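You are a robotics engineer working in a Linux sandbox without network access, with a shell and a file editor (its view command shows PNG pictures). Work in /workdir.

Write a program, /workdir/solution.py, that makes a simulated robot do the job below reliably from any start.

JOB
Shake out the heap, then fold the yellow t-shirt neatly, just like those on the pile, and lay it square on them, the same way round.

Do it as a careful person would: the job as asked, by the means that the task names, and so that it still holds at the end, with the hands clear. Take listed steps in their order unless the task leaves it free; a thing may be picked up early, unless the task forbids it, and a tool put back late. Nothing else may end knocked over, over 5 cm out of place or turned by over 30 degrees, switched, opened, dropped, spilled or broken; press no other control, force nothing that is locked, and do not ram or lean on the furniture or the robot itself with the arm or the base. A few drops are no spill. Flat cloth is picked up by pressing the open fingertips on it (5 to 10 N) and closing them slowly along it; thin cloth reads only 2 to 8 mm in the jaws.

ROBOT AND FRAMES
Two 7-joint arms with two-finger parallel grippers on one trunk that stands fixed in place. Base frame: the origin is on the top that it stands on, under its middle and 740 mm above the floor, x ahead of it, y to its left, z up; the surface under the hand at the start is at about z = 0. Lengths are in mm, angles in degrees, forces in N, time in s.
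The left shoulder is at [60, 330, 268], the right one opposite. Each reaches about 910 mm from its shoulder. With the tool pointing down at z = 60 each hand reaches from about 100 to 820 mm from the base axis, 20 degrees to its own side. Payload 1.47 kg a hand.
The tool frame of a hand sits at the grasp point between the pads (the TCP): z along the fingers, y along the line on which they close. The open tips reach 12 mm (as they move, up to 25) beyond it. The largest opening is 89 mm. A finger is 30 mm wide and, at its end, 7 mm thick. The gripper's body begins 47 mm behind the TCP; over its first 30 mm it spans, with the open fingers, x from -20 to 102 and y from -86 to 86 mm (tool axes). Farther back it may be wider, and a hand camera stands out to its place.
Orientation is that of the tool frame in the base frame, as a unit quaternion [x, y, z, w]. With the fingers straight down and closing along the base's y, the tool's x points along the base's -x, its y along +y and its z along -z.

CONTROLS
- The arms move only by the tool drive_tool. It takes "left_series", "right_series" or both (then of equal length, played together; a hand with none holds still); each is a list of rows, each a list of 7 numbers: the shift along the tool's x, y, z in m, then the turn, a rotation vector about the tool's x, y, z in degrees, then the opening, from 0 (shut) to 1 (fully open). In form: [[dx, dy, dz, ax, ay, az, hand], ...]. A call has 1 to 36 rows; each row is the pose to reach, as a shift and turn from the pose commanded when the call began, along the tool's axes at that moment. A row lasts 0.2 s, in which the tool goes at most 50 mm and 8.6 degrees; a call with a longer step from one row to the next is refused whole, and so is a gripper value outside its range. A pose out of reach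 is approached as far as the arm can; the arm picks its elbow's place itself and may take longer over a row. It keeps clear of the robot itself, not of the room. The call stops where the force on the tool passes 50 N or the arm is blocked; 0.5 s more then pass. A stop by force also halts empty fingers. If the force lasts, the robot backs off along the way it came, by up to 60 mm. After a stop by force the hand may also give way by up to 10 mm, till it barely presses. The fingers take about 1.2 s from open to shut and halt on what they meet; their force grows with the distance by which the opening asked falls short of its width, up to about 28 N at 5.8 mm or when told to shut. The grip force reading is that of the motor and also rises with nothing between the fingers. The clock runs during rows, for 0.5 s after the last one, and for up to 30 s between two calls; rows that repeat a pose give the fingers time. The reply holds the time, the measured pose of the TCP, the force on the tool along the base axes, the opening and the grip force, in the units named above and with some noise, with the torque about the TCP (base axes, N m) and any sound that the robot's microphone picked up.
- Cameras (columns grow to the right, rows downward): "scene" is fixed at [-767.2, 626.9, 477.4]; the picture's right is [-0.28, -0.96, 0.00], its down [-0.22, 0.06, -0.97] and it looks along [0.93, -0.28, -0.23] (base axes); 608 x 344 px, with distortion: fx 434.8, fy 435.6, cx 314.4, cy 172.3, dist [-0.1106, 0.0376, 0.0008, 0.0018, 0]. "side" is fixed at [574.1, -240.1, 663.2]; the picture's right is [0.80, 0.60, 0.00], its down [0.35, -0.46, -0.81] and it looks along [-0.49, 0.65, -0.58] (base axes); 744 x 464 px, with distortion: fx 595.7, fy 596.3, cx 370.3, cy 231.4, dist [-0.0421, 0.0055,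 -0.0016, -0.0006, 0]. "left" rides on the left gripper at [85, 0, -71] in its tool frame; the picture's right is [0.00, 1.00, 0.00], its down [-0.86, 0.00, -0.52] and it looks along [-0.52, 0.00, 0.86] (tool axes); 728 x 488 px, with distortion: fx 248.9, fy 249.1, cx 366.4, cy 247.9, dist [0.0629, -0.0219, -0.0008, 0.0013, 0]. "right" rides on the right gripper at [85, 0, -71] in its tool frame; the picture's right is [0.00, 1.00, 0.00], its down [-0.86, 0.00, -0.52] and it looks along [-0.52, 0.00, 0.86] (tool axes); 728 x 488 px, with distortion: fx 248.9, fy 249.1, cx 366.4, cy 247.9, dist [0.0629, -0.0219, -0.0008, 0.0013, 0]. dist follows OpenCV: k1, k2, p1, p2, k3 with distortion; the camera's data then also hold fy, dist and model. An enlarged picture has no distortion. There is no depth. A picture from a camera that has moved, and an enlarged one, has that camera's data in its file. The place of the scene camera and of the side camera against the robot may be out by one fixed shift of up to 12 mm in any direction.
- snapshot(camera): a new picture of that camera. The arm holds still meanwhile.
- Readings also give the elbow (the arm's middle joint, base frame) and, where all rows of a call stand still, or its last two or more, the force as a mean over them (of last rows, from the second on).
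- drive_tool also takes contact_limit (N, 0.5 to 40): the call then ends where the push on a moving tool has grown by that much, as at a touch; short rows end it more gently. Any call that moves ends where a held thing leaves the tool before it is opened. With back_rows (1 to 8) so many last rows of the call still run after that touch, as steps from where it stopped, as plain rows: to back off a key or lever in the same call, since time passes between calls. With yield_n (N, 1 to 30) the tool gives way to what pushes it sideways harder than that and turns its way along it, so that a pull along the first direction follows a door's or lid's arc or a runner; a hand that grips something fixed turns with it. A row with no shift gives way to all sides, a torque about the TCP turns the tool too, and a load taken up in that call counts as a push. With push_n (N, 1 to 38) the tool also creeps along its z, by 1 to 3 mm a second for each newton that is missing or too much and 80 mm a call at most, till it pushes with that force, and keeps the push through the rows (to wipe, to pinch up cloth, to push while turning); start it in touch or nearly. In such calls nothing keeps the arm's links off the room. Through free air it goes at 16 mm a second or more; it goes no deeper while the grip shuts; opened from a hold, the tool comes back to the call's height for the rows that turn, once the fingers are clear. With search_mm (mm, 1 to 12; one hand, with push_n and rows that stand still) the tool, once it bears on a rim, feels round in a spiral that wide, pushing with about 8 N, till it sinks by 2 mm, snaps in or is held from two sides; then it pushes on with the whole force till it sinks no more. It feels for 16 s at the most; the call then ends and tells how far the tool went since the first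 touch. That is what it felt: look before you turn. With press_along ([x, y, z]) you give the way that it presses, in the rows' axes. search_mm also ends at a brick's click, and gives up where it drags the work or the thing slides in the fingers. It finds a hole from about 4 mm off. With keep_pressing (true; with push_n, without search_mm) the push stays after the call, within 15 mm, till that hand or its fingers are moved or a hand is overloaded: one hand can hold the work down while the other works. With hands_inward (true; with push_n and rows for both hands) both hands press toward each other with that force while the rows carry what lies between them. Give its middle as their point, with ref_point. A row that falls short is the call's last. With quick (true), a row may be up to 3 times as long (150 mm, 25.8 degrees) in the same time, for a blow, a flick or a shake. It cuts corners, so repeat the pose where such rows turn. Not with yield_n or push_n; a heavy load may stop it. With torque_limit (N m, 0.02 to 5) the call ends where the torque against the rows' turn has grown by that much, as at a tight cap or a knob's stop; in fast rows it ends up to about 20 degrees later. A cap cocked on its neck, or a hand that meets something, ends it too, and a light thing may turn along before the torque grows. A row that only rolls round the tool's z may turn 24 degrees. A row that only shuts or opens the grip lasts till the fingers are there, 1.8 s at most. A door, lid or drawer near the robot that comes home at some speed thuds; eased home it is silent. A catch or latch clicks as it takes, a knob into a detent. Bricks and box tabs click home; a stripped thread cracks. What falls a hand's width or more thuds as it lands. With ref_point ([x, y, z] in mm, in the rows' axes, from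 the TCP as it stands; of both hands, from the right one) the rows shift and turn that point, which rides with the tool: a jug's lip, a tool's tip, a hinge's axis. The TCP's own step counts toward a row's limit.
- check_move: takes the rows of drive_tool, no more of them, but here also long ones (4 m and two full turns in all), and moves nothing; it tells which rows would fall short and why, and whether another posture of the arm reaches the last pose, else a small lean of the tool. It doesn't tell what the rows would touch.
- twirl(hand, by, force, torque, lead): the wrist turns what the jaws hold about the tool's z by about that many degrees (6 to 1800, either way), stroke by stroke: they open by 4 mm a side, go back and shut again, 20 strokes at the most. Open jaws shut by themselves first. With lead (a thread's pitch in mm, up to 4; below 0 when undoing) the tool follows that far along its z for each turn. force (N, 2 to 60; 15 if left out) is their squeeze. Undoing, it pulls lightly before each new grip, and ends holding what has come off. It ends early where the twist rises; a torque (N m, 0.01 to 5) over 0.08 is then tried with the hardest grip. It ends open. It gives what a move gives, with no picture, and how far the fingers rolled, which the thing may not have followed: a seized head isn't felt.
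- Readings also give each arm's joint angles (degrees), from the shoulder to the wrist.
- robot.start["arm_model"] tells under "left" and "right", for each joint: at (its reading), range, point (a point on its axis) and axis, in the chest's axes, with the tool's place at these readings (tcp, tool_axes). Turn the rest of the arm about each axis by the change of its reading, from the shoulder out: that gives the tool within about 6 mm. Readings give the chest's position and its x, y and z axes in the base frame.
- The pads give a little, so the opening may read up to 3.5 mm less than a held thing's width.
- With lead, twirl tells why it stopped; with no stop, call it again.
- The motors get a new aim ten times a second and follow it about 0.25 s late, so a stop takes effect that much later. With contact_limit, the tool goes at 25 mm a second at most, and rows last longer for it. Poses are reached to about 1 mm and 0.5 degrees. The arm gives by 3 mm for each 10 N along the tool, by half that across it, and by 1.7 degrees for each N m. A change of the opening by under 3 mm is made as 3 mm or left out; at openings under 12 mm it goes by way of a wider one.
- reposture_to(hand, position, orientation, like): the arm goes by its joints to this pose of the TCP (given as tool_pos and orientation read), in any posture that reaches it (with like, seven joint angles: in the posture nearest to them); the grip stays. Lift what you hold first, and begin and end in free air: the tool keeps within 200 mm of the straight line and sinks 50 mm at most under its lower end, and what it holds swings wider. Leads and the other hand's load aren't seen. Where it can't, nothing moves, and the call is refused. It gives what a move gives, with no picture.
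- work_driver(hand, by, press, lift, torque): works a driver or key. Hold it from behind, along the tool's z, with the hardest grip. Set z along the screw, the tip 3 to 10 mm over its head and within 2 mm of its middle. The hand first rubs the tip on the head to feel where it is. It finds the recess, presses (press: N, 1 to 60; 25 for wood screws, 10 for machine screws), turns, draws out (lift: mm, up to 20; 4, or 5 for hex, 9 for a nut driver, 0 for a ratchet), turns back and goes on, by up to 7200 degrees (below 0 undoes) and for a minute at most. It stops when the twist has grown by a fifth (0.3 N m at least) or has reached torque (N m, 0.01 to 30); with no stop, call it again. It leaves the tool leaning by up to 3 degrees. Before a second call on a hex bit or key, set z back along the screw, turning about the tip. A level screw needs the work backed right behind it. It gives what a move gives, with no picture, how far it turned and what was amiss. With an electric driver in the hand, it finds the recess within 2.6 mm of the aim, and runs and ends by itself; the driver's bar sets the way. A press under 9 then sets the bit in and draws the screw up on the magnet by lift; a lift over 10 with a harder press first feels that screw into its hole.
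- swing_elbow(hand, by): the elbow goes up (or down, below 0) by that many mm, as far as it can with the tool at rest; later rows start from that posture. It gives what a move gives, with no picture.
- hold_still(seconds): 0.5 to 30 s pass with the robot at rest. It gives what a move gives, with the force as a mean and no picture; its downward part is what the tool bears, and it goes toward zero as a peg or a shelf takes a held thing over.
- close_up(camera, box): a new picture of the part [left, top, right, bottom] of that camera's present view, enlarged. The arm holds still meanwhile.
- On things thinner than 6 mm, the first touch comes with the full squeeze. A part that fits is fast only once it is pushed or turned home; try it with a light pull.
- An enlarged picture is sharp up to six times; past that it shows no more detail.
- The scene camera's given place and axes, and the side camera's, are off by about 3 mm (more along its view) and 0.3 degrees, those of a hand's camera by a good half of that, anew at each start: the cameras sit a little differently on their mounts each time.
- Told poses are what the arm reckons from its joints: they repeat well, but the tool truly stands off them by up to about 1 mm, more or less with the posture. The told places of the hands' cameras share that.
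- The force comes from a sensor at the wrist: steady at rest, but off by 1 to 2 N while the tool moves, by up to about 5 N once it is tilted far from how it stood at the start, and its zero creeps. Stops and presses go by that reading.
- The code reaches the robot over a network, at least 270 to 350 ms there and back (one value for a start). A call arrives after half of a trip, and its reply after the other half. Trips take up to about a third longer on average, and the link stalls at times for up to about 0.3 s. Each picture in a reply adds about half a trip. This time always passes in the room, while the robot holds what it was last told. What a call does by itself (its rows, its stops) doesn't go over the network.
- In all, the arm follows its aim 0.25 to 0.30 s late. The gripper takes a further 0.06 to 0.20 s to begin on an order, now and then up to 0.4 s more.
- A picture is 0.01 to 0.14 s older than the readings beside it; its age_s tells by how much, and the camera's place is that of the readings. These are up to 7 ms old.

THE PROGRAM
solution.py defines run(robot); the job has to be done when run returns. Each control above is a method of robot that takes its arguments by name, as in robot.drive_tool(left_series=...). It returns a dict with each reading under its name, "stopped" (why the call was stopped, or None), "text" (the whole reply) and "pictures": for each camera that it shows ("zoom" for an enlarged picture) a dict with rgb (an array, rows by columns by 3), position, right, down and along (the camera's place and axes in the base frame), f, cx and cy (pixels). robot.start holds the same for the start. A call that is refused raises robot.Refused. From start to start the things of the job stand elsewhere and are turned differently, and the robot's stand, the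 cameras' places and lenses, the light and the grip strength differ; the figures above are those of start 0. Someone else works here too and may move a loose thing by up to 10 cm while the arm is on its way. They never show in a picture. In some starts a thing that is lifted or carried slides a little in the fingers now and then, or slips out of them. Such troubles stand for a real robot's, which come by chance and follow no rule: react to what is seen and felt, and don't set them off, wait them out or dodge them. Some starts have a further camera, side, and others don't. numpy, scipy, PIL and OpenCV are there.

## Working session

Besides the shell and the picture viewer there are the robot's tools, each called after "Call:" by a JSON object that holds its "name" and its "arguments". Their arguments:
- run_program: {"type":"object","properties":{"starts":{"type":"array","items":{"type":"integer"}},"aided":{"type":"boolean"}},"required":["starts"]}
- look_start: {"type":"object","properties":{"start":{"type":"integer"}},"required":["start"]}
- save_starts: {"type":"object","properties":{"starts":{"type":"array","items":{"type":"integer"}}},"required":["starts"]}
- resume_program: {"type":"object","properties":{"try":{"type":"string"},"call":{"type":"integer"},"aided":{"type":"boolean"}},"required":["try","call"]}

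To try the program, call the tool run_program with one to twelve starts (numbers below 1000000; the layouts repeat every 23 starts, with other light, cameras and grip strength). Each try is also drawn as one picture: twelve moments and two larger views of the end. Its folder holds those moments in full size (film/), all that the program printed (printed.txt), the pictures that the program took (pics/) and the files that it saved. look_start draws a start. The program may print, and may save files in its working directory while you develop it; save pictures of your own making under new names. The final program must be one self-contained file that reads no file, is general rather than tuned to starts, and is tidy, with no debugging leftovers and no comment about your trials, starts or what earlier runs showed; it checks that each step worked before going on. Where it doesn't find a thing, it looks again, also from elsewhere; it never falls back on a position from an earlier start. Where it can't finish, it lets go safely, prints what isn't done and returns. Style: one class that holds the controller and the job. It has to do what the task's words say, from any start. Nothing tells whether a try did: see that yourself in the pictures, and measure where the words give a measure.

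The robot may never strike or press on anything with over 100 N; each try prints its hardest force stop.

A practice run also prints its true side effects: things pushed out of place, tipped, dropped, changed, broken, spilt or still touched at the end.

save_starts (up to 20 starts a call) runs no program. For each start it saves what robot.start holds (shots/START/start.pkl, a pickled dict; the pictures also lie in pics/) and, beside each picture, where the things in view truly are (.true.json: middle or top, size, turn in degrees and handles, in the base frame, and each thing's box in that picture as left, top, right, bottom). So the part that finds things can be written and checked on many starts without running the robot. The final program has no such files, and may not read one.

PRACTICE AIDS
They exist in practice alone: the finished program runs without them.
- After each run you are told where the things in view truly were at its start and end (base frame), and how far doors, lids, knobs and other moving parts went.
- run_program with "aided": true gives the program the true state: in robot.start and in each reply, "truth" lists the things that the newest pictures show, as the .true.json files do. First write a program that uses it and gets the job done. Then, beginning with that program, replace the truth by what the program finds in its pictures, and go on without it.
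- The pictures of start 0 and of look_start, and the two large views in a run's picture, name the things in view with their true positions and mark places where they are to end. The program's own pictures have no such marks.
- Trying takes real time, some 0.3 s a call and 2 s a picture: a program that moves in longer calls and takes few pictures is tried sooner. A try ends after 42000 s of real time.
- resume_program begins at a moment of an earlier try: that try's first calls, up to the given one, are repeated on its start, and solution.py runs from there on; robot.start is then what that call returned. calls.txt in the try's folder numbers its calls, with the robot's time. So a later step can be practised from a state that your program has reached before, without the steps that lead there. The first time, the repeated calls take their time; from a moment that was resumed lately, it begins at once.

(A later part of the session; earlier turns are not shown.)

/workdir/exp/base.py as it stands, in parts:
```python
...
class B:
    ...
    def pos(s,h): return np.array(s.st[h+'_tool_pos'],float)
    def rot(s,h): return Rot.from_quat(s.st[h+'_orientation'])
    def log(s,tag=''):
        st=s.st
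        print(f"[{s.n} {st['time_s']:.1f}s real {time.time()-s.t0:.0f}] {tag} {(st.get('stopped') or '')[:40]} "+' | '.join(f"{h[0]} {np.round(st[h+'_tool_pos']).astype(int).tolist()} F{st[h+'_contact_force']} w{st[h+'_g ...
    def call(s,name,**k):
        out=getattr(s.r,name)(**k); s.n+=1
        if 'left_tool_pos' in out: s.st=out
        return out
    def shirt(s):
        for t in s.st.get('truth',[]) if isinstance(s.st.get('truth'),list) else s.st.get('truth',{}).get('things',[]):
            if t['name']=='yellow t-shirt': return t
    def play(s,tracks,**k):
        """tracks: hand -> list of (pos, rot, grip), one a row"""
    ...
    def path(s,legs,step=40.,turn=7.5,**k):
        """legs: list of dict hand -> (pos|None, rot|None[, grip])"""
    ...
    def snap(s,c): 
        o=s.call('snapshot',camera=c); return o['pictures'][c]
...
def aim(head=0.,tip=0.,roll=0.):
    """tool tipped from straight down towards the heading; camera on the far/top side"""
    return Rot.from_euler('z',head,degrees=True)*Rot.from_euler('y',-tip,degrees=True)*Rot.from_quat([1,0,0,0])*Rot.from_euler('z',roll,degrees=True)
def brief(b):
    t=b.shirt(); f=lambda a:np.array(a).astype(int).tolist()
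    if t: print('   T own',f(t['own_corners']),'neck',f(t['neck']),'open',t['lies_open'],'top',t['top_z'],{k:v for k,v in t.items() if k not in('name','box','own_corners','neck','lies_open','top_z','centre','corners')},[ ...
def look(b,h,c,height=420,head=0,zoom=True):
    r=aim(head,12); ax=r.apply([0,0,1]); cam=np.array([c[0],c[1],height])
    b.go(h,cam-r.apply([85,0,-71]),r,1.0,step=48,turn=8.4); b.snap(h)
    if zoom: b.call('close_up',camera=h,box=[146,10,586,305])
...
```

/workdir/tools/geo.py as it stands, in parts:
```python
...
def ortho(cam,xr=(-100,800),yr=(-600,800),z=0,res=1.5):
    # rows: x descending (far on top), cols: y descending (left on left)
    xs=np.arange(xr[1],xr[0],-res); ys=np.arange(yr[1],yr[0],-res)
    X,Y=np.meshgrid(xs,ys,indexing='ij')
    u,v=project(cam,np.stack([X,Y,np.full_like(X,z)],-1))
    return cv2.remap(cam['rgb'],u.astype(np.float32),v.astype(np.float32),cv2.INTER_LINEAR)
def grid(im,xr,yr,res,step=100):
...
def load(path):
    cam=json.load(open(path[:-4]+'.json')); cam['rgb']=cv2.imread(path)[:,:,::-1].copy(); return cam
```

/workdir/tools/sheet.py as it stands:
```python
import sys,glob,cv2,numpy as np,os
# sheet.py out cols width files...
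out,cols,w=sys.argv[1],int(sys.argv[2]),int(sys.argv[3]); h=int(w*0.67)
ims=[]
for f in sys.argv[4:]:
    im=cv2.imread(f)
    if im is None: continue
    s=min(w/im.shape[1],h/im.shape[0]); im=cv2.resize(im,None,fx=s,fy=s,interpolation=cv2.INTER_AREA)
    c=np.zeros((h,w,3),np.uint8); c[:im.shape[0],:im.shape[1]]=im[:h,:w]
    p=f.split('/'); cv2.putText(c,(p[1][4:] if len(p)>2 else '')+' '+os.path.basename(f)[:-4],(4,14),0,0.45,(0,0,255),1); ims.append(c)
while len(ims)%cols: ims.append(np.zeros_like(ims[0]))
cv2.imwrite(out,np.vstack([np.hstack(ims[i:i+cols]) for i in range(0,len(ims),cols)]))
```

Call:
{"name": "resume_program", "arguments": {"try": "runs/005_start7", "call": 52, "aided": true}}

```text
start 7: the program ran to its end; ended at 118 s after 7 calls; force stops 0; side effects: none; picture: runs/006_start7/film.png
truly, at the start (base frame, mm): yellow t-shirt middle [266.0, 172.0, 28.0], its own corners (two of the hem, then the upper outer ends) [[201.0, 181.0, 2.0], [242.0, 99.0, 2.0], [276.0, 76.0, 1.0], [210.0, 247.0, 1.0]], the middle of its top edge [368.0, 167.0, 2.0], 20% lying open; address label middle [495.0, -10.0, 75.0], turned -90.0 degrees; label feeder middle [521.0, -10.0, 38.0], turned -90.0 degrees; folded yellow t-shirt middle [365.0, 474.0, 31.0], turned -89.0 degrees; brown carton left top flap middle [382.0, -175.0, 8.0], turned to 0.0 degrees (shut 90.0, open 0.0); folded yellow t-shirt middle [371.0, 474.0, 10.0], turned -89.0 degrees; brown carton front top flap middle [386.0, -205.0, 2.0], turned to 0.0 degrees (shut 90.0, open 0.0); brown carton left wall middle [295.0, -175.0, 8.0], turned to 2.0 degrees (shut 90.0, open 0.0); brown carton middle [295.0, -205.0, 2.0], turned -90.0 degrees; brown carton left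 bottom flap middle [207.0, -175.0, 8.0], turned to 0.0 degrees (shut 90.0, open 0.0); brown carton front bottom flap middle [204.0, -205.0, 2.0], turned to 0.0 degrees (shut 90.0, open 0.0)
truly, at the end (base frame, mm): yellow t-shirt middle [375.0, 193.0, 8.0], its own corners (two of the hem, then the upper outer ends) [[580.0, 72.0, 2.0], [551.0, 384.0, 4.0], [286.0, 345.0, 15.0], [300.0, -19.0, 1.0]], the middle of its top edge [380.0, 203.0, 11.0], 69% lying open; brown carton left wall middle [295.0, -175.0, 8.0], turned to 2.0 degrees (shut 90.0, open 0.0); brown carton middle [295.0, -205.0, 2.0], turned -90.0 degrees; brown carton back wall middle [295.0, -365.0, 11.0], turned to 178.0 degrees (shut 90.0, open 0.0); brown carton left top flap middle [382.0, -175.0, 8.0], turned to 0.0 degrees (shut 90.0, open 0.0); brown carton front top flap middle [386.0, -205.0, 2.0], turned to 0.0 degrees (shut 90.0, open 0.0); brown carton left bottom flap middle [207.0, -175.0, 8.0], turned to 0.0 degrees (shut 90.0, open 0.0); brown carton front bottom flap middle [204.0, -205.0, 2.0], turned to 0.0 degrees (shut 90.0, open 0.0); brown carton back top flap middle [386.0, -365.0, 11.0], turned to 0.0 degrees (shut 90.0, open 0.0); brown carton back bottom flap middle [204.0, -365.0, 11.0], turned to 0.0 degrees (shut 90.0, open 0.0); address label middle [495.0, -10.0, 75.0], turned -90.0 degrees; label feeder middle [521.0, -10.0, 38.0], turned -90.0 degrees
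truly, parts that move: brown carton left top flap turns from 90 (shut) to 0 (open) degrees: 0 at the start, 0 to 0 on the way, 0 at the end; brown carton front top flap turns from 90 (shut) to 0 (open) degrees: 0 at the start, 0 to 0 on the way, 0 at the end; brown carton left wall turns from 90 (shut) to 0 (open) degrees: 2 at the start, 2 to 2 on the way, 2 at the end; brown carton left bottom flap turns from 90 (shut) to 0 (open) degrees: 0 at the start, 0 to 0 on the way, 0 at the end; brown carton front bottom flap turns from 90 (shut) to 0 (open) degrees: 0 at the start, 0 to 0 on the way, 0 at the end; brown carton back bottom flap turns from 90 (shut) to 0 (open) degrees: 0 at the start, 0 to 0 on the way, 0 at the end; brown carton back wall turns from 90 (shut) to 0 (open) degrees: 178 at the start, 178 to 178 on the way, 178 at the end; brown carton back top flap turns from 90 (shut) to 0 (open) degrees: 0 at the start, 0 to 0 on the way, 0 at the end
[1 110.5s real 48] laid  l [266, 350, 39] F[0.0, 0.0, 0.1] w4.4 g3.9 | r [298, -20, 40] F[0.4, 0.2, 0.5] w2.8 g24.9
   T own [[580, 72, 2], [551, 384, 4], [285, 348, 20], [298, -22, 3]] neck [377, 203, 18] open 0.67 top 48.0 {} []
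[3 115.2s real 74] released  l [360, 220, 331] F[0.0, -0.2, -0.2] w88.4 g0.0 | r [300, -250, 299] F[-0.1, 0.3, 0.6] w44.8 g0.0
   T own [[580, 72, 2], [551, 384, 4], [286, 345, 15], [300, -19, 1]] neck [380, 203, 11] open 0.69 top 39.0 {} []
[6 116.6s real 76] look  l [351, 201, 392] F[0.2, 0.0, -0.5] w88.4 g0.1 | r [300, -250, 300] F[0.1, 0.3, 0.5] w44.8 g0.0
   T own [[580, 72, 2], [551, 384, 4], [286, 345, 15], [300, -19, 1]] neck [380, 203, 11] open 0.69 top 39.0 {} []
```

```bash
cd /workdir; tail -3 runs/005_start7/calls.txt; d=$(ls -d runs/* | tail -1); echo $d; ls $d/pics
```

```text
50 103.2 s snapshot
51 103.8 s snapshot
52 104.4 s snapshot
runs/006_start7
070_scene.json
070_scene.png
077_left.json
077_left.png
078_zoom.json
078_zoom.png
079_scene.json
079_scene.png
```

```bash
cd /workdir; cat > tools/top.py <<'E'
import sys; sys.path.insert(0,'/workdir/tools')
from geo import *
# top.py out cols x0 x1 y0 y1 res files
out=sys.argv[1]; cols=int(sys.argv[2]); x0,x1,y0,y1=map(int,sys.argv[3:7]); res=float(sys.argv[7])
ims=[grid(ortho(load(f),(x0,x1),(y0,y1),4,res),(x0,x1),(y0,y1),res,50 if res<0.9 else 100) for f in sys.argv[8:]]
while len(ims)%cols: ims.append(np.zeros_like(ims[0]))
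cv2.imwrite(out,np.vstack([np.hstack(ims[i:i+cols]) for i in range(0,len(ims),cols)])[:,:,::-1])
E
python3 tools/top.py viz/t.png 1 150 700 -100 600 0.8 runs/006_start7/pics/078_zoom.png
```

```text
(no output)
```

View /workdir/viz/t.png

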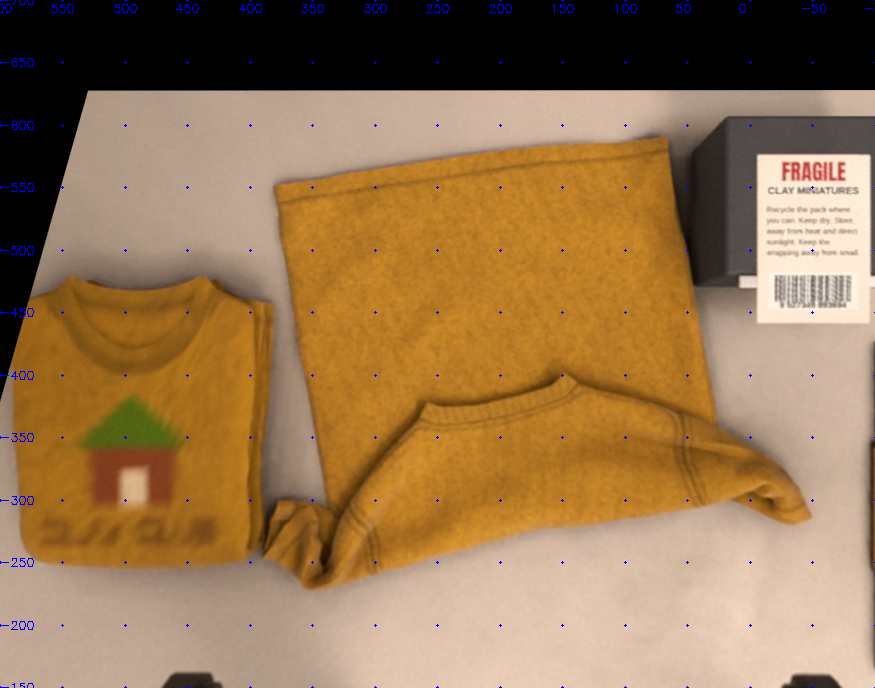

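```bash
cd /workdir; cat >> exp/base.py <<'E'
def lean(head,to,ang):
    """camera towards `head`; fingers tipped by ang towards the heading `to`"""
    t=np.radians(to); return Rot.from_rotvec(np.radians(ang)*np.array([np.sin(t),-np.cos(t),0]))*aim(head,0)
def T(p,r,g=None): return (np.array(p,float)-r.apply([0,0,23]),r,g)
def grab(b,spec,w=30,push=7):
    b.path([{h:T([*p,70],r,w/89) for h,(p,r) in spec.items()},{h:T([*p,9],r) for h,(p,r) in spec.items()}|{'step':30}]); b.log('down')
    b.play({h:[(b.pos(h),b.rot(h),b.grip[h])]*1+[(b.pos(h),b.rot(h),0)] for h in spec},push_n=push); b.log('pinch')
E
cat > exp/e5.py <<'E'
def run(robot):
    b=B(robot); b.grip={L:1,R:0.5}
    b.path([{L:([520,130,200],aim(90,0),0.35),R:([300,-30,200],aim(0,0),0.35)}])
    grab(b,{L:([563,92],aim(96,0)),R:([300,-12],aim(6,0))}); b.snap(L); b.snap(R)
    b.path([{L:T([575,130,100],aim(60,0)),R:T([295,50,130],aim(20,0))},{L:T([590,200,420],aim(0,25)),R:T([295,200,480],lean(20,60,35))}]); b.log('hang'); brief(b)
    b.call('hold_still',seconds=1); brief(b); b.snap(L); b.snap(R); b.snap('scene'); b.snap('side')
    yc=240; vs,vh=195,130; xs,xh=315,610
    def at(v,lead):
        return {L:T([xh,yc+v+lead,vh-v+4],aim(0,15)),R:T([xs,yc+v+lead,vs-v+4],lean(20,60,30))}
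    b.path([at(-225,10),at(-150,15)|{'step':30},at(80,20)|{'step':35}]); b.log('laid'); brief(b); b.snap(L); b.snap(R)
    legs=[]
    for a in (100,125,150,172):
        c,s=np.cos(np.radians(a)),np.sin(np.radians(a)); t=(a-90)/82
        legs.append({L:T([xh,yc+90+(vh-90)*c,10+(vh-90)*s*0.9],lean(0,90,25*t)),R:T([xs,yc+90+(vs-90)*c,10+(vs-90)*s*0.9],lean(20-20*t,60+30*t,30)),'step':25})
    b.path(legs); b.log('folded'); brief(b); b.snap(L); b.snap(R)
    b.path([{L:(None,None,0.25),R:(None,None,0.25)}])
    b.path([{h:(b.pos(h)+[0,-30,25],) for h in (L,R)},{h:(b.pos(h)+[0,-40,120],) for h in (L,R)},{L:([380,230,380],aim(0,12),1),R:([300,-200,300],aim(0,10))}]); b.log('released'); brief(b)
    look(b,L,[430,200],480); b.snap('scene')
E
cat exp/base.py exp/e5.py > solution.py; tail -1 runs/006_start7/calls.txt
```

```text
59 118.1 s snapshot
```

Call:
{"name": "resume_program", "arguments": {"try": "runs/006_start7", "call": 59, "aided": true}}

```text
start 7: the program ran to its end; ended at 159 s after 23 calls; force stops 0; side effects: none; picture: runs/007_start7/film.png
truly, at the start (base frame, mm): yellow t-shirt middle [266.0, 172.0, 28.0], its own corners (two of the hem, then the upper outer ends) [[201.0, 181.0, 2.0], [242.0, 99.0, 2.0], [276.0, 76.0, 1.0], [210.0, 247.0, 1.0]], the middle of its top edge [368.0, 167.0, 2.0], 20% lying open; address label middle [495.0, -10.0, 75.0], turned -90.0 degrees; label feeder middle [521.0, -10.0, 38.0], turned -90.0 degrees; folded yellow t-shirt middle [365.0, 474.0, 31.0], turned -89.0 degrees; brown carton left top flap middle [382.0, -175.0, 8.0], turned to 0.0 degrees (shut 90.0, open 0.0); folded yellow t-shirt middle [371.0, 474.0, 10.0], turned -89.0 degrees; brown carton front top flap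 middle [386.0, -205.0, 2.0], turned to 0.0 degrees (shut 90.0, open 0.0); brown carton left wall middle [295.0, -175.0, 8.0], turned to 2.0 degrees (shut 90.0, open 0.0); brown carton middle [295.0, -205.0, 2.0], turned -90.0 degrees; brown carton left bottom flap middle [207.0, -175.0, 8.0], turned to 0.0 degrees (shut 90.0, open 0.0); brown carton front bottom flap middle [204.0, -205.0, 2.0], turned to 0.0 degrees (shut 90.0, open 0.0)
truly, at the end (base frame, mm): yellow t-shirt middle [469.0, 237.0, 12.0], its own corners (two of the hem, then the upper outer ends) [[594.0, 294.0, 6.0], [682.0, 138.0, 2.0], [373.0, 49.0, 1.0], [356.0, 257.0, 7.0]], the middle of its top edge [431.0, 252.0, 12.0], 53% lying open; brown carton left wall middle [295.0, -175.0, 8.0], turned to 2.0 degrees (shut 90.0, open 0.0); brown carton middle [295.0, -205.0, 2.0], turned -90.0 degrees; brown carton left top flap middle [382.0, -175.0, 8.0], turned to 0.0 degrees (shut 90.0, open 0.0); brown carton left bottom flap middle [207.0, -175.0, 8.0], turned to 0.0 degrees (shut 90.0, open 0.0); brown carton front top flap middle [386.0, -205.0, 2.0], turned to 0.0 degrees (shut 90.0, open 0.0); brown carton front bottom flap middle [204.0, -205.0, 2.0], turned to 0.0 degrees (shut 90.0, open 0.0); brown carton back wall middle [295.0, -365.0, 11.0], turned to 178.0 degrees (shut 90.0, open 0.0); brown carton back top flap middle [386.0, -365.0, 11.0], turned to 0.0 degrees (shut 90.0, open 0.0); brown carton back bottom flap middle [204.0, -365.0, 11.0], turned to 0.0 degrees (shut 90.0, open 0.0); address label middle [495.0, -10.0, 75.0], turned -90.0 degrees; label feeder middle [521.0, -10.0, 38.0], turned -90.0 degrees
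truly, parts that move: brown carton left top flap turns from 90 (shut) to 0 (open) degrees: 0 at the start, 0 to 0 on the way, 0 at the end; brown carton front top flap turns from 90 (shut) to 0 (open) degrees: 0 at the start, 0 to 0 on the way, 0 at the end; brown carton left wall turns from 90 (shut) to 0 (open) degrees: 2 at the start, 2 to 2 on the way, 2 at the end; brown carton left bottom flap turns from 90 (shut) to 0 (open) degrees: 0 at the start, 0 to 0 on the way, 0 at the end; brown carton front bottom flap turns from 90 (shut) to 0 (open) degrees: 0 at the start, 0 to 0 on the way, 0 at the end; brown carton back wall turns from 90 (shut) to 0 (open) degrees: 178 at the start, 178 to 178 on the way, 178 at the end; brown carton back top flap turns from 90 (shut) to 0 (open) degrees: 0 at the start, 0 to 0 on the way, 0 at the end; brown carton back bottom flap turns from 90 (shut) to 0 (open) degrees: 0 at the start, 0 to 0 on the way, 0 at the end
[2 124.8s real 24] down  l [563, 92, 32] F[-0.3, 0.1, 0.2] w28.0 g0.0 | r [299, -12, 32] F[0.2, 0.1, 0.8] w30.8 g0.0
[3 131.0s real 214] pinch  l [564, 91, 28] F[-0.4, -0.1, 7.7] w3.6 g25.1 | r [300, -11, 28] F[0.9, 0.6, 5.4] w6.0 g10.1
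[6 136.1s real 352] hang  l [580, 200, 437] F[-1.8, -0.5, 0.6] w3.2 g25.0 | r [290, 191, 495] F[2.2, 0.2, -0.8] w5.2 g24.9
   T own [[570, 206, 401], [654, 191, 174], [356, 252, 64], [296, 211, 464]] neck [400, 271, 301] open 0.12 top 494.0 {} []
   T own [[571, 206, 400], [655, 196, 173], [352, 228, 62], [296, 211, 464]] neck [395, 264, 295] open 0.11 top 494.0 {} []
[12 145.1s real 565] laid  l [605, 339, 76] F[-2.6, -0.4, 0.6] w3.2 g24.7 | r [310, 330, 140] F[2.7, -0.1, -0.5] w5.2 g25.4
   T own [[590, 345, 41], [680, 140, 2], [374, 44, 1], [315, 347, 107]] neck [415, 249, 7] open 0.59 top 137.0 {} []
[15 149.0s real 662] folded  l [610, 281, 37] F[-2.3, -0.7, 0.4] w3.2 g24.9 | r [316, 215, 44] F[2.5, 0.9, 0.3] w4.8 g25.1
   T own [[589, 299, 10], [680, 140, 2], [374, 44, 1], [314, 239, 18]] neck [416, 248, 7] open 0.53 top 43.0 {} []
[19 155.6s real 750] released  l [381, 230, 380] F[0.3, -0.3, 0.1] w88.8 g0.0 | r [300, -201, 298] F[0.3, 0.2, 0.6] w22.0 g0.0
   T own [[594, 294, 6], [682, 138, 2], [373, 49, 1], [356, 257, 7]] neck [431, 252, 12] open 0.53 top 55.0 {} []
```

```bash
cd /workdir; d=$(ls -d runs/* | tail -1); echo $d; python3 tools/sheet.py viz/s.png 3 500 $(ls $d/pics/*.png | tail -n +2)
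```

```text
runs/007_start7
```

View /workdir/viz/s.png

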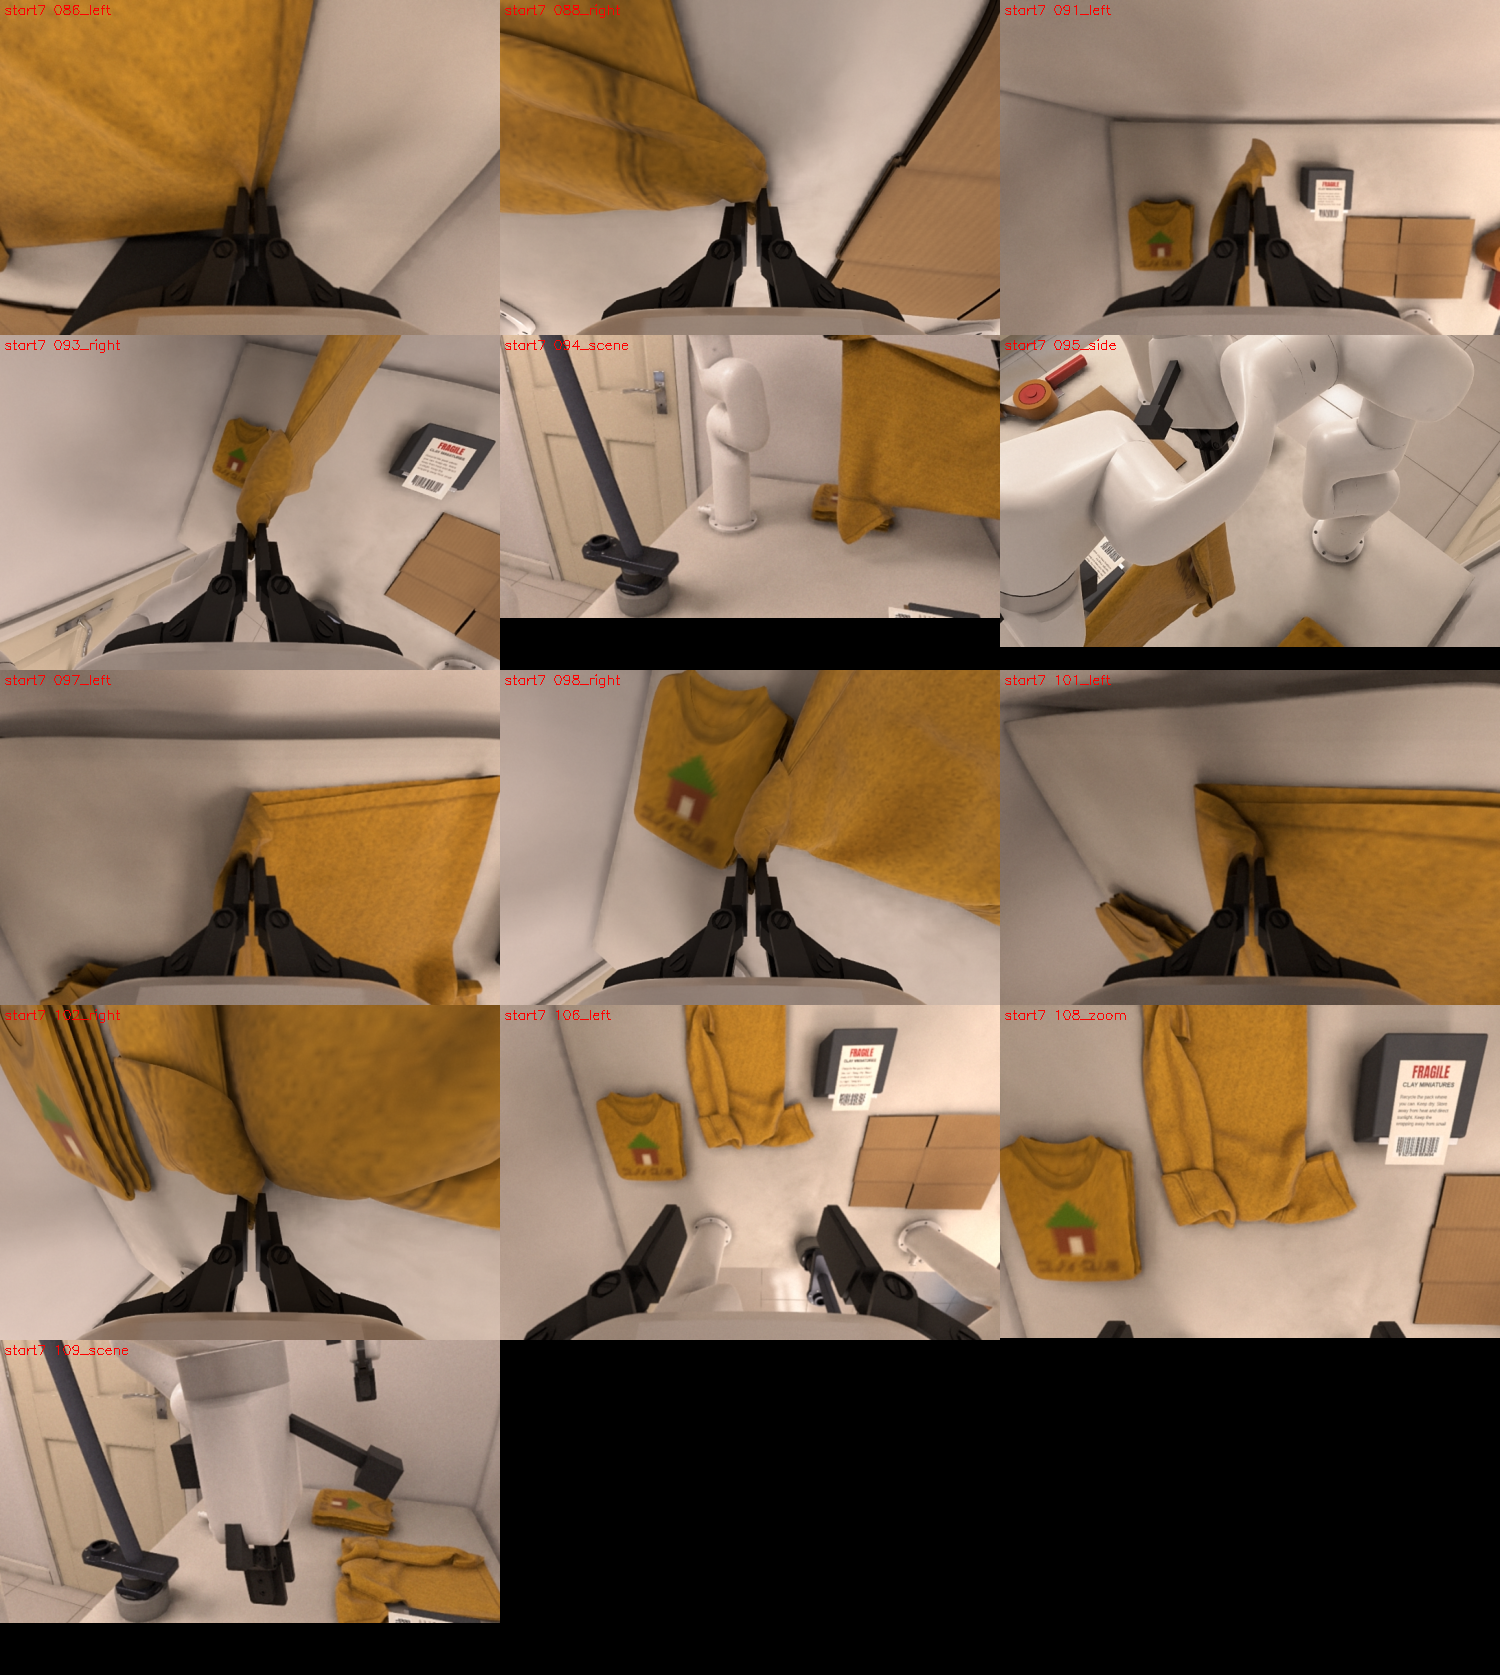

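```bash
cd /workdir; cat > exp/e6.py <<'E'
def own(b): return np.array(b.shirt()['own_corners'],float)[:,:2]
def view(b,tag):
    b.path([{L:([400,220,410],aim(0,14),0.35),R:([330,-130,250],aim(0,0),0.35)}],step=48,turn=8.4); b.log(tag); brief(b)
    b.call('close_up',camera=L,box=[146,0,586,295])
def release(b,hands,away):
    b.path([{h:(None,None,0.2) for h in hands}])
    b.path([{h:(b.pos(h)+np.array(away)*20+[0,0,20],) for h in hands},{h:(b.pos(h)+np.array(away)*30+[0,0,110],) for h in hands}])
def flap(b,spec,yf,sg,tilt=25):
    """spec: hand -> (x, y of the inner finger); fold at yf; sg: side the flap is on"""
    legs=[]
    for a in (30,60,90,120,150,175):
        c,s=np.cos(np.radians(a)),np.sin(np.radians(a)); t=max(0,(a-60)/115)
        legs.append({h:T([x,yf+(y-yf)*c,10+abs(y-yf)*s*0.85+6*t],lean(0,90*sg,tilt*t)) for h,(x,y) in spec.items()}|{'step':25})
    b.path(legs); b.log('folded'); release(b,list(spec),[0,-sg,0])
def run(robot):
    b=B(robot); b.grip={L:1,R:0.5}
    b.path([{L:([500,340,200],aim(96,0),0.35),R:([520,80,200],aim(96,0),0.35)}])
    grab(b,{L:([533,357],aim(96,0)),R:([565,89],aim(96,0))})
    yc=222; hw=134
    def at(x,z): return {L:T([x,yc+hw,z],aim(90,0)),R:T([x,yc-hw,z],lean(90,50,12))}
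    b.path([at(530,100),at(400,270),at(290,430)]); b.log('hang'); brief(b)
    b.path([at(290,470),at(290,400),at(290,400),at(290,470),at(290,470),at(290,400),at(290,400),at(270,450)],step=140,quick=True); b.log('shaken'); brief(b)
    b.snap('scene'); b.snap(L); b.snap(R)
    b.path([at(215,420),at(250,365)|{'step':30},at(560,62)|{'step':35},at(603,10)|{'step':20}]); b.log('laid'); brief(b)
    release(b,[L,R],[1,0,0]); view(b,'flat')
    c=own(b); hr,hl=c[0],c[1]; sl,sr=c[2],c[3]
    if hr[1]>hl[1]: hr,hl,sl,sr=hl,hr,sr,sl
    yc=(hr[1]+hl[1])/2; print('yc',yc)
    pr=sr+[12,28]; ph=hr+[-20,20]
    b.path([{L:([ph[0],ph[1]+30,170],aim(0,0)),R:([pr[0],pr[1],170],aim(0,0))}])
    grab(b,{L:(ph,aim(0,0)),R:(pr,aim(0,0))})
    flap(b,{L:(ph[0],ph[1]+13),R:(pr[0],pr[1]+13)},yc-92,-1); view(b,'right flap')
    c=own(b); p=[hl[0]-250,yc+140]
    b.path([{L:([p[0],p[1],170],aim(0,0))}]); grab(b,{L:(p,aim(0,0))})
    flap(b,{L:(p[0],p[1]-13)},yc+92,1); view(b,'left armpit')
E
cat exp/base.py exp/e6.py > solution.py
```

```text
(no output)
```

Call:
{"name": "resume_program", "arguments": {"try": "runs/006_start7", "call": 59, "aided": true}}

```text
start 7: the program ran to its end; ended at 185 s after 29 calls; force stops 2, the hardest at 50 N; side effects: none; picture: runs/008_start7/film.png
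truly, at the start (base frame, mm): yellow t-shirt middle [266.0, 172.0, 28.0], its own corners (two of the hem, then the upper outer ends) [[201.0, 181.0, 2.0], [242.0, 99.0, 2.0], [276.0, 76.0, 1.0], [210.0, 247.0, 1.0]], the middle of its top edge [368.0, 167.0, 2.0], 20% lying open; address label middle [495.0, -10.0, 75.0], turned -90.0 degrees; label feeder middle [521.0, -10.0, 38.0], turned -90.0 degrees; folded yellow t-shirt middle [365.0, 474.0, 31.0], turned -89.0 degrees; brown carton left top flap middle [382.0, -175.0, 8.0], turned to 0.0 degrees (shut 90.0, open 0.0); folded yellow t-shirt middle [371.0, 474.0, 10.0], turned -89.0 degrees; brown carton front top flap middle [386.0, -205.0, 2.0], turned to 0.0 degrees (shut 90.0, open 0.0); brown carton left wall middle [295.0, -175.0, 8.0], turned to 2.0 degrees (shut 90.0, open 0.0); brown carton middle [295.0, -205.0, 2.0], turned -90.0 degrees; brown carton left bottom flap middle [207.0, -175.0, 8.0], turned to 0.0 degrees (shut 90.0, open 0.0); brown carton front bottom flap middle [204.0, -205.0, 2.0], turned to 0.0 degrees (shut 90.0, open 0.0)
truly, at the end (base frame, mm): yellow t-shirt middle [377.0, 196.0, 8.0], its own corners (two of the hem, then the upper outer ends) [[580.0, 72.0, 2.0], [551.0, 384.0, 4.0], [287.0, 345.0, 15.0], [341.0, 23.0, 3.0]], the middle of its top edge [380.0, 205.0, 6.0], 68% lying open; brown carton left wall middle [295.0, -175.0, 8.0], turned to 2.0 degrees (shut 90.0, open 0.0); brown carton left top flap middle [382.0, -175.0, 8.0], turned to 0.0 degrees (shut 90.0, open 0.0); brown carton middle [295.0, -205.0, 2.0], turned -90.0 degrees; brown carton front top flap middle [386.0, -205.0, 2.0], turned to 0.0 degrees (shut 90.0, open 0.0); address label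 middle [495.0, -10.0, 75.0], turned -90.0 degrees; brown carton left bottom flap middle [207.0, -175.0, 8.0], turned to 0.0 degrees (shut 90.0, open 0.0); brown carton front bottom flap middle [204.0, -205.0, 2.0], turned to 0.0 degrees (shut 90.0, open 0.0); label feeder middle [521.0, -10.0, 38.0], turned -90.0 degrees; brown carton back wall middle [295.0, -365.0, 11.0], turned to 178.0 degrees (shut 90.0, open 0.0); brown carton back top flap middle [386.0, -365.0, 11.0], turned to 0.0 degrees (shut 90.0, open 0.0); brown carton back bottom flap middle [204.0, -365.0, 11.0], turned to 0.0 degrees (shut 90.0, open 0.0)
truly, parts that move: brown carton left top flap turns from 90 (shut) to 0 (open) degrees: 0 at the start, 0 to 0 on the way, 0 at the end; brown carton front top flap turns from 90 (shut) to 0 (open) degrees: 0 at the start, 0 to 0 on the way, 0 at the end; brown carton left wall turns from 90 (shut) to 0 (open) degrees: 2 at the start, 2 to 2 on the way, 2 at the end; brown carton left bottom flap turns from 90 (shut) to 0 (open) degrees: 0 at the start, 0 to 0 on the way, 0 at the end; brown carton front bottom flap turns from 90 (shut) to 0 (open) degrees: 0 at the start, 0 to 0 on the way, 0 at the end; brown carton back wall turns from 90 (shut) to 0 (open) degrees: 178 at the start, 178 to 178 on the way, 178 at the end; brown carton back top flap turns from 90 (shut) to 0 (open) degrees: 0 at the start, 0 to 0 on the way, 0 at the end; brown carton back bottom flap turns from 90 (shut) to 0 (open) degrees: 0 at the start, 0 to 0 on the way, 0 at the end
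[2 124.0s real 4] down  l [511, 345, 164] F[-0.4, -0.2, -0.1] w31.2 g0.0 | r [522, 78, 200] F[0.3, 0.0, 0.4] w31.2 g0.0
[3 126.0s real 5] pinch  l [511, 345, 159] F[-0.1, -0.3, 0.1] w0.0 g18.0 | r [522, 78, 194] F[0.2, 0.0, 0.4] w0.0 g19.0
[4 130.3s real 9] hang  l [290, 355, 454] F[0.0, -0.3, -0.1] w0.0 g18.0 | r [287, 84, 451] F[0.0, -0.1, 0.4] w0.0 g19.2
   T own [[580, 72, 2], [551, 384, 4], [286, 345, 15], [300, -19, 1]] neck [380, 203, 11] open 0.69 top 39.0 {} []
[5 132.8s real 12] shaken  l [270, 356, 473] F[0.1, -0.1, -0.3] w0.0 g18.7 | r [268, 84, 473] F[0.2, 0.0, 0.5] w0.0 g19.4
   T own [[580, 72, 2], [551, 384, 4], [286, 345, 15], [300, -19, 1]] neck [380, 203, 11] open 0.69 top 39.0 {} []
[9 140.8s real 25] laid  l [603, 357, 33] F[-0.3, -0.3, -0.1] w0.0 g18.1 | r [599, 87, 34] F[0.1, 0.1, 0.5] w0.0 g19.3
   T own [[580, 72, 2], [551, 384, 4], [286, 345, 15], [300, -19, 1]] neck [380, 203, 11] open 0.69 top 40.0 {} []
[12 148.6s real 46] flat  l [401, 220, 410] F[0.2, 0.1, 0.1] w32.0 g0.1 | r [328, -129, 250] F[0.3, 0.2, 0.5] w32.0 g0.0
   T own [[580, 72, 2], [551, 384, 4], [286, 345, 15], [300, -19, 1]] neck [380, 203, 11] open 0.69 top 40.0 {} []
yc 228.0
[15 154.6s real 57] down stopped in row 6 (left hand): the force  l [559, 91, 47] F[-1.0, 1.0, 2.2] w31.6 g0.0 | r [312, 10, 46] F[0.4, -0.1, 0.4] w30.0 g0.0
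[16 158.1s real 93] pinch  l [560, 92, 40] F[-3.7, 3.1, 7.1] w0.0 g20.5 | r [312, 10, 33] F[-0.2, -0.1, 6.3] w2.4 g24.8
[17 161.4s real 124] folded  l [560, 131, 56] F[0.1, -0.1, 0.1] w0.0 g20.4 | r [312, 110, 122] F[0.5, 0.1, 0.4] w2.4 g25.4
[20 168.3s real 138] right flap  l [400, 220, 410] F[0.1, 0.0, -0.1] w32.0 g0.0 | r [329, -130, 249] F[0.3, 0.1, 0.5] w31.6 g0.1
   T own [[580, 72, 2], [551, 384, 4], [286, 345, 15], [341, 23, 3]] neck [380, 205, 6] open 0.68 top 50.0 {} []
[23 173.5s real 145] down stopped in row 5 (left hand): the force  l [301, 368, 65] F[-0.8, -0.6, 1.1] w28.8 g0.1 | r [330, -130, 250] F[0.2, 0.1, 0.4] w31.6 g0.1
[24 175.3s real 151] pinch  l [301, 368, 60] F[0.0, 0.0, 0.1] w0.0 g20.7 | r [330, -130, 250] F[0.1, 0.2, 0.5] w31.6 g0.1
[25 177.7s real 158] folded  l [301, 275, 40] F[0.1, 0.0, 0.2] w0.0 g20.4 | r [330, -130, 250] F[0.2, 0.1, 0.5] w31.6 g0.0
[28 183.8s real 176] left armpit  l [400, 219, 409] F[0.1, -0.1, 0.0] w31.6 g0.1 | r [330, -130, 250] F[0.3, 0.3, 0.5] w31.6 g0.1
   T own [[580, 72, 2], [551, 384, 4], [287, 345, 15], [341, 23, 3]] neck [380, 205, 6] open 0.68 top 50.0 {} []
```

```bash
cd /workdir; d=$(ls -d runs/* | tail -1); echo $d; tail -1 $d/calls.txt; ls $d/pics/*.png; python3 tools/top.py viz/t.png 3 150 700 -30 500 1 $(ls $d/pics/*zoom.png)
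```

```text
runs/008_start7
88 184.2 s close_up
runs/008_start7/pics/082_scene.png
runs/008_start7/pics/090_scene.png
runs/008_start7/pics/091_left.png
runs/008_start7/pics/092_right.png
runs/008_start7/pics/099_zoom.png
runs/008_start7/pics/109_zoom.png
runs/008_start7/pics/118_zoom.png
```

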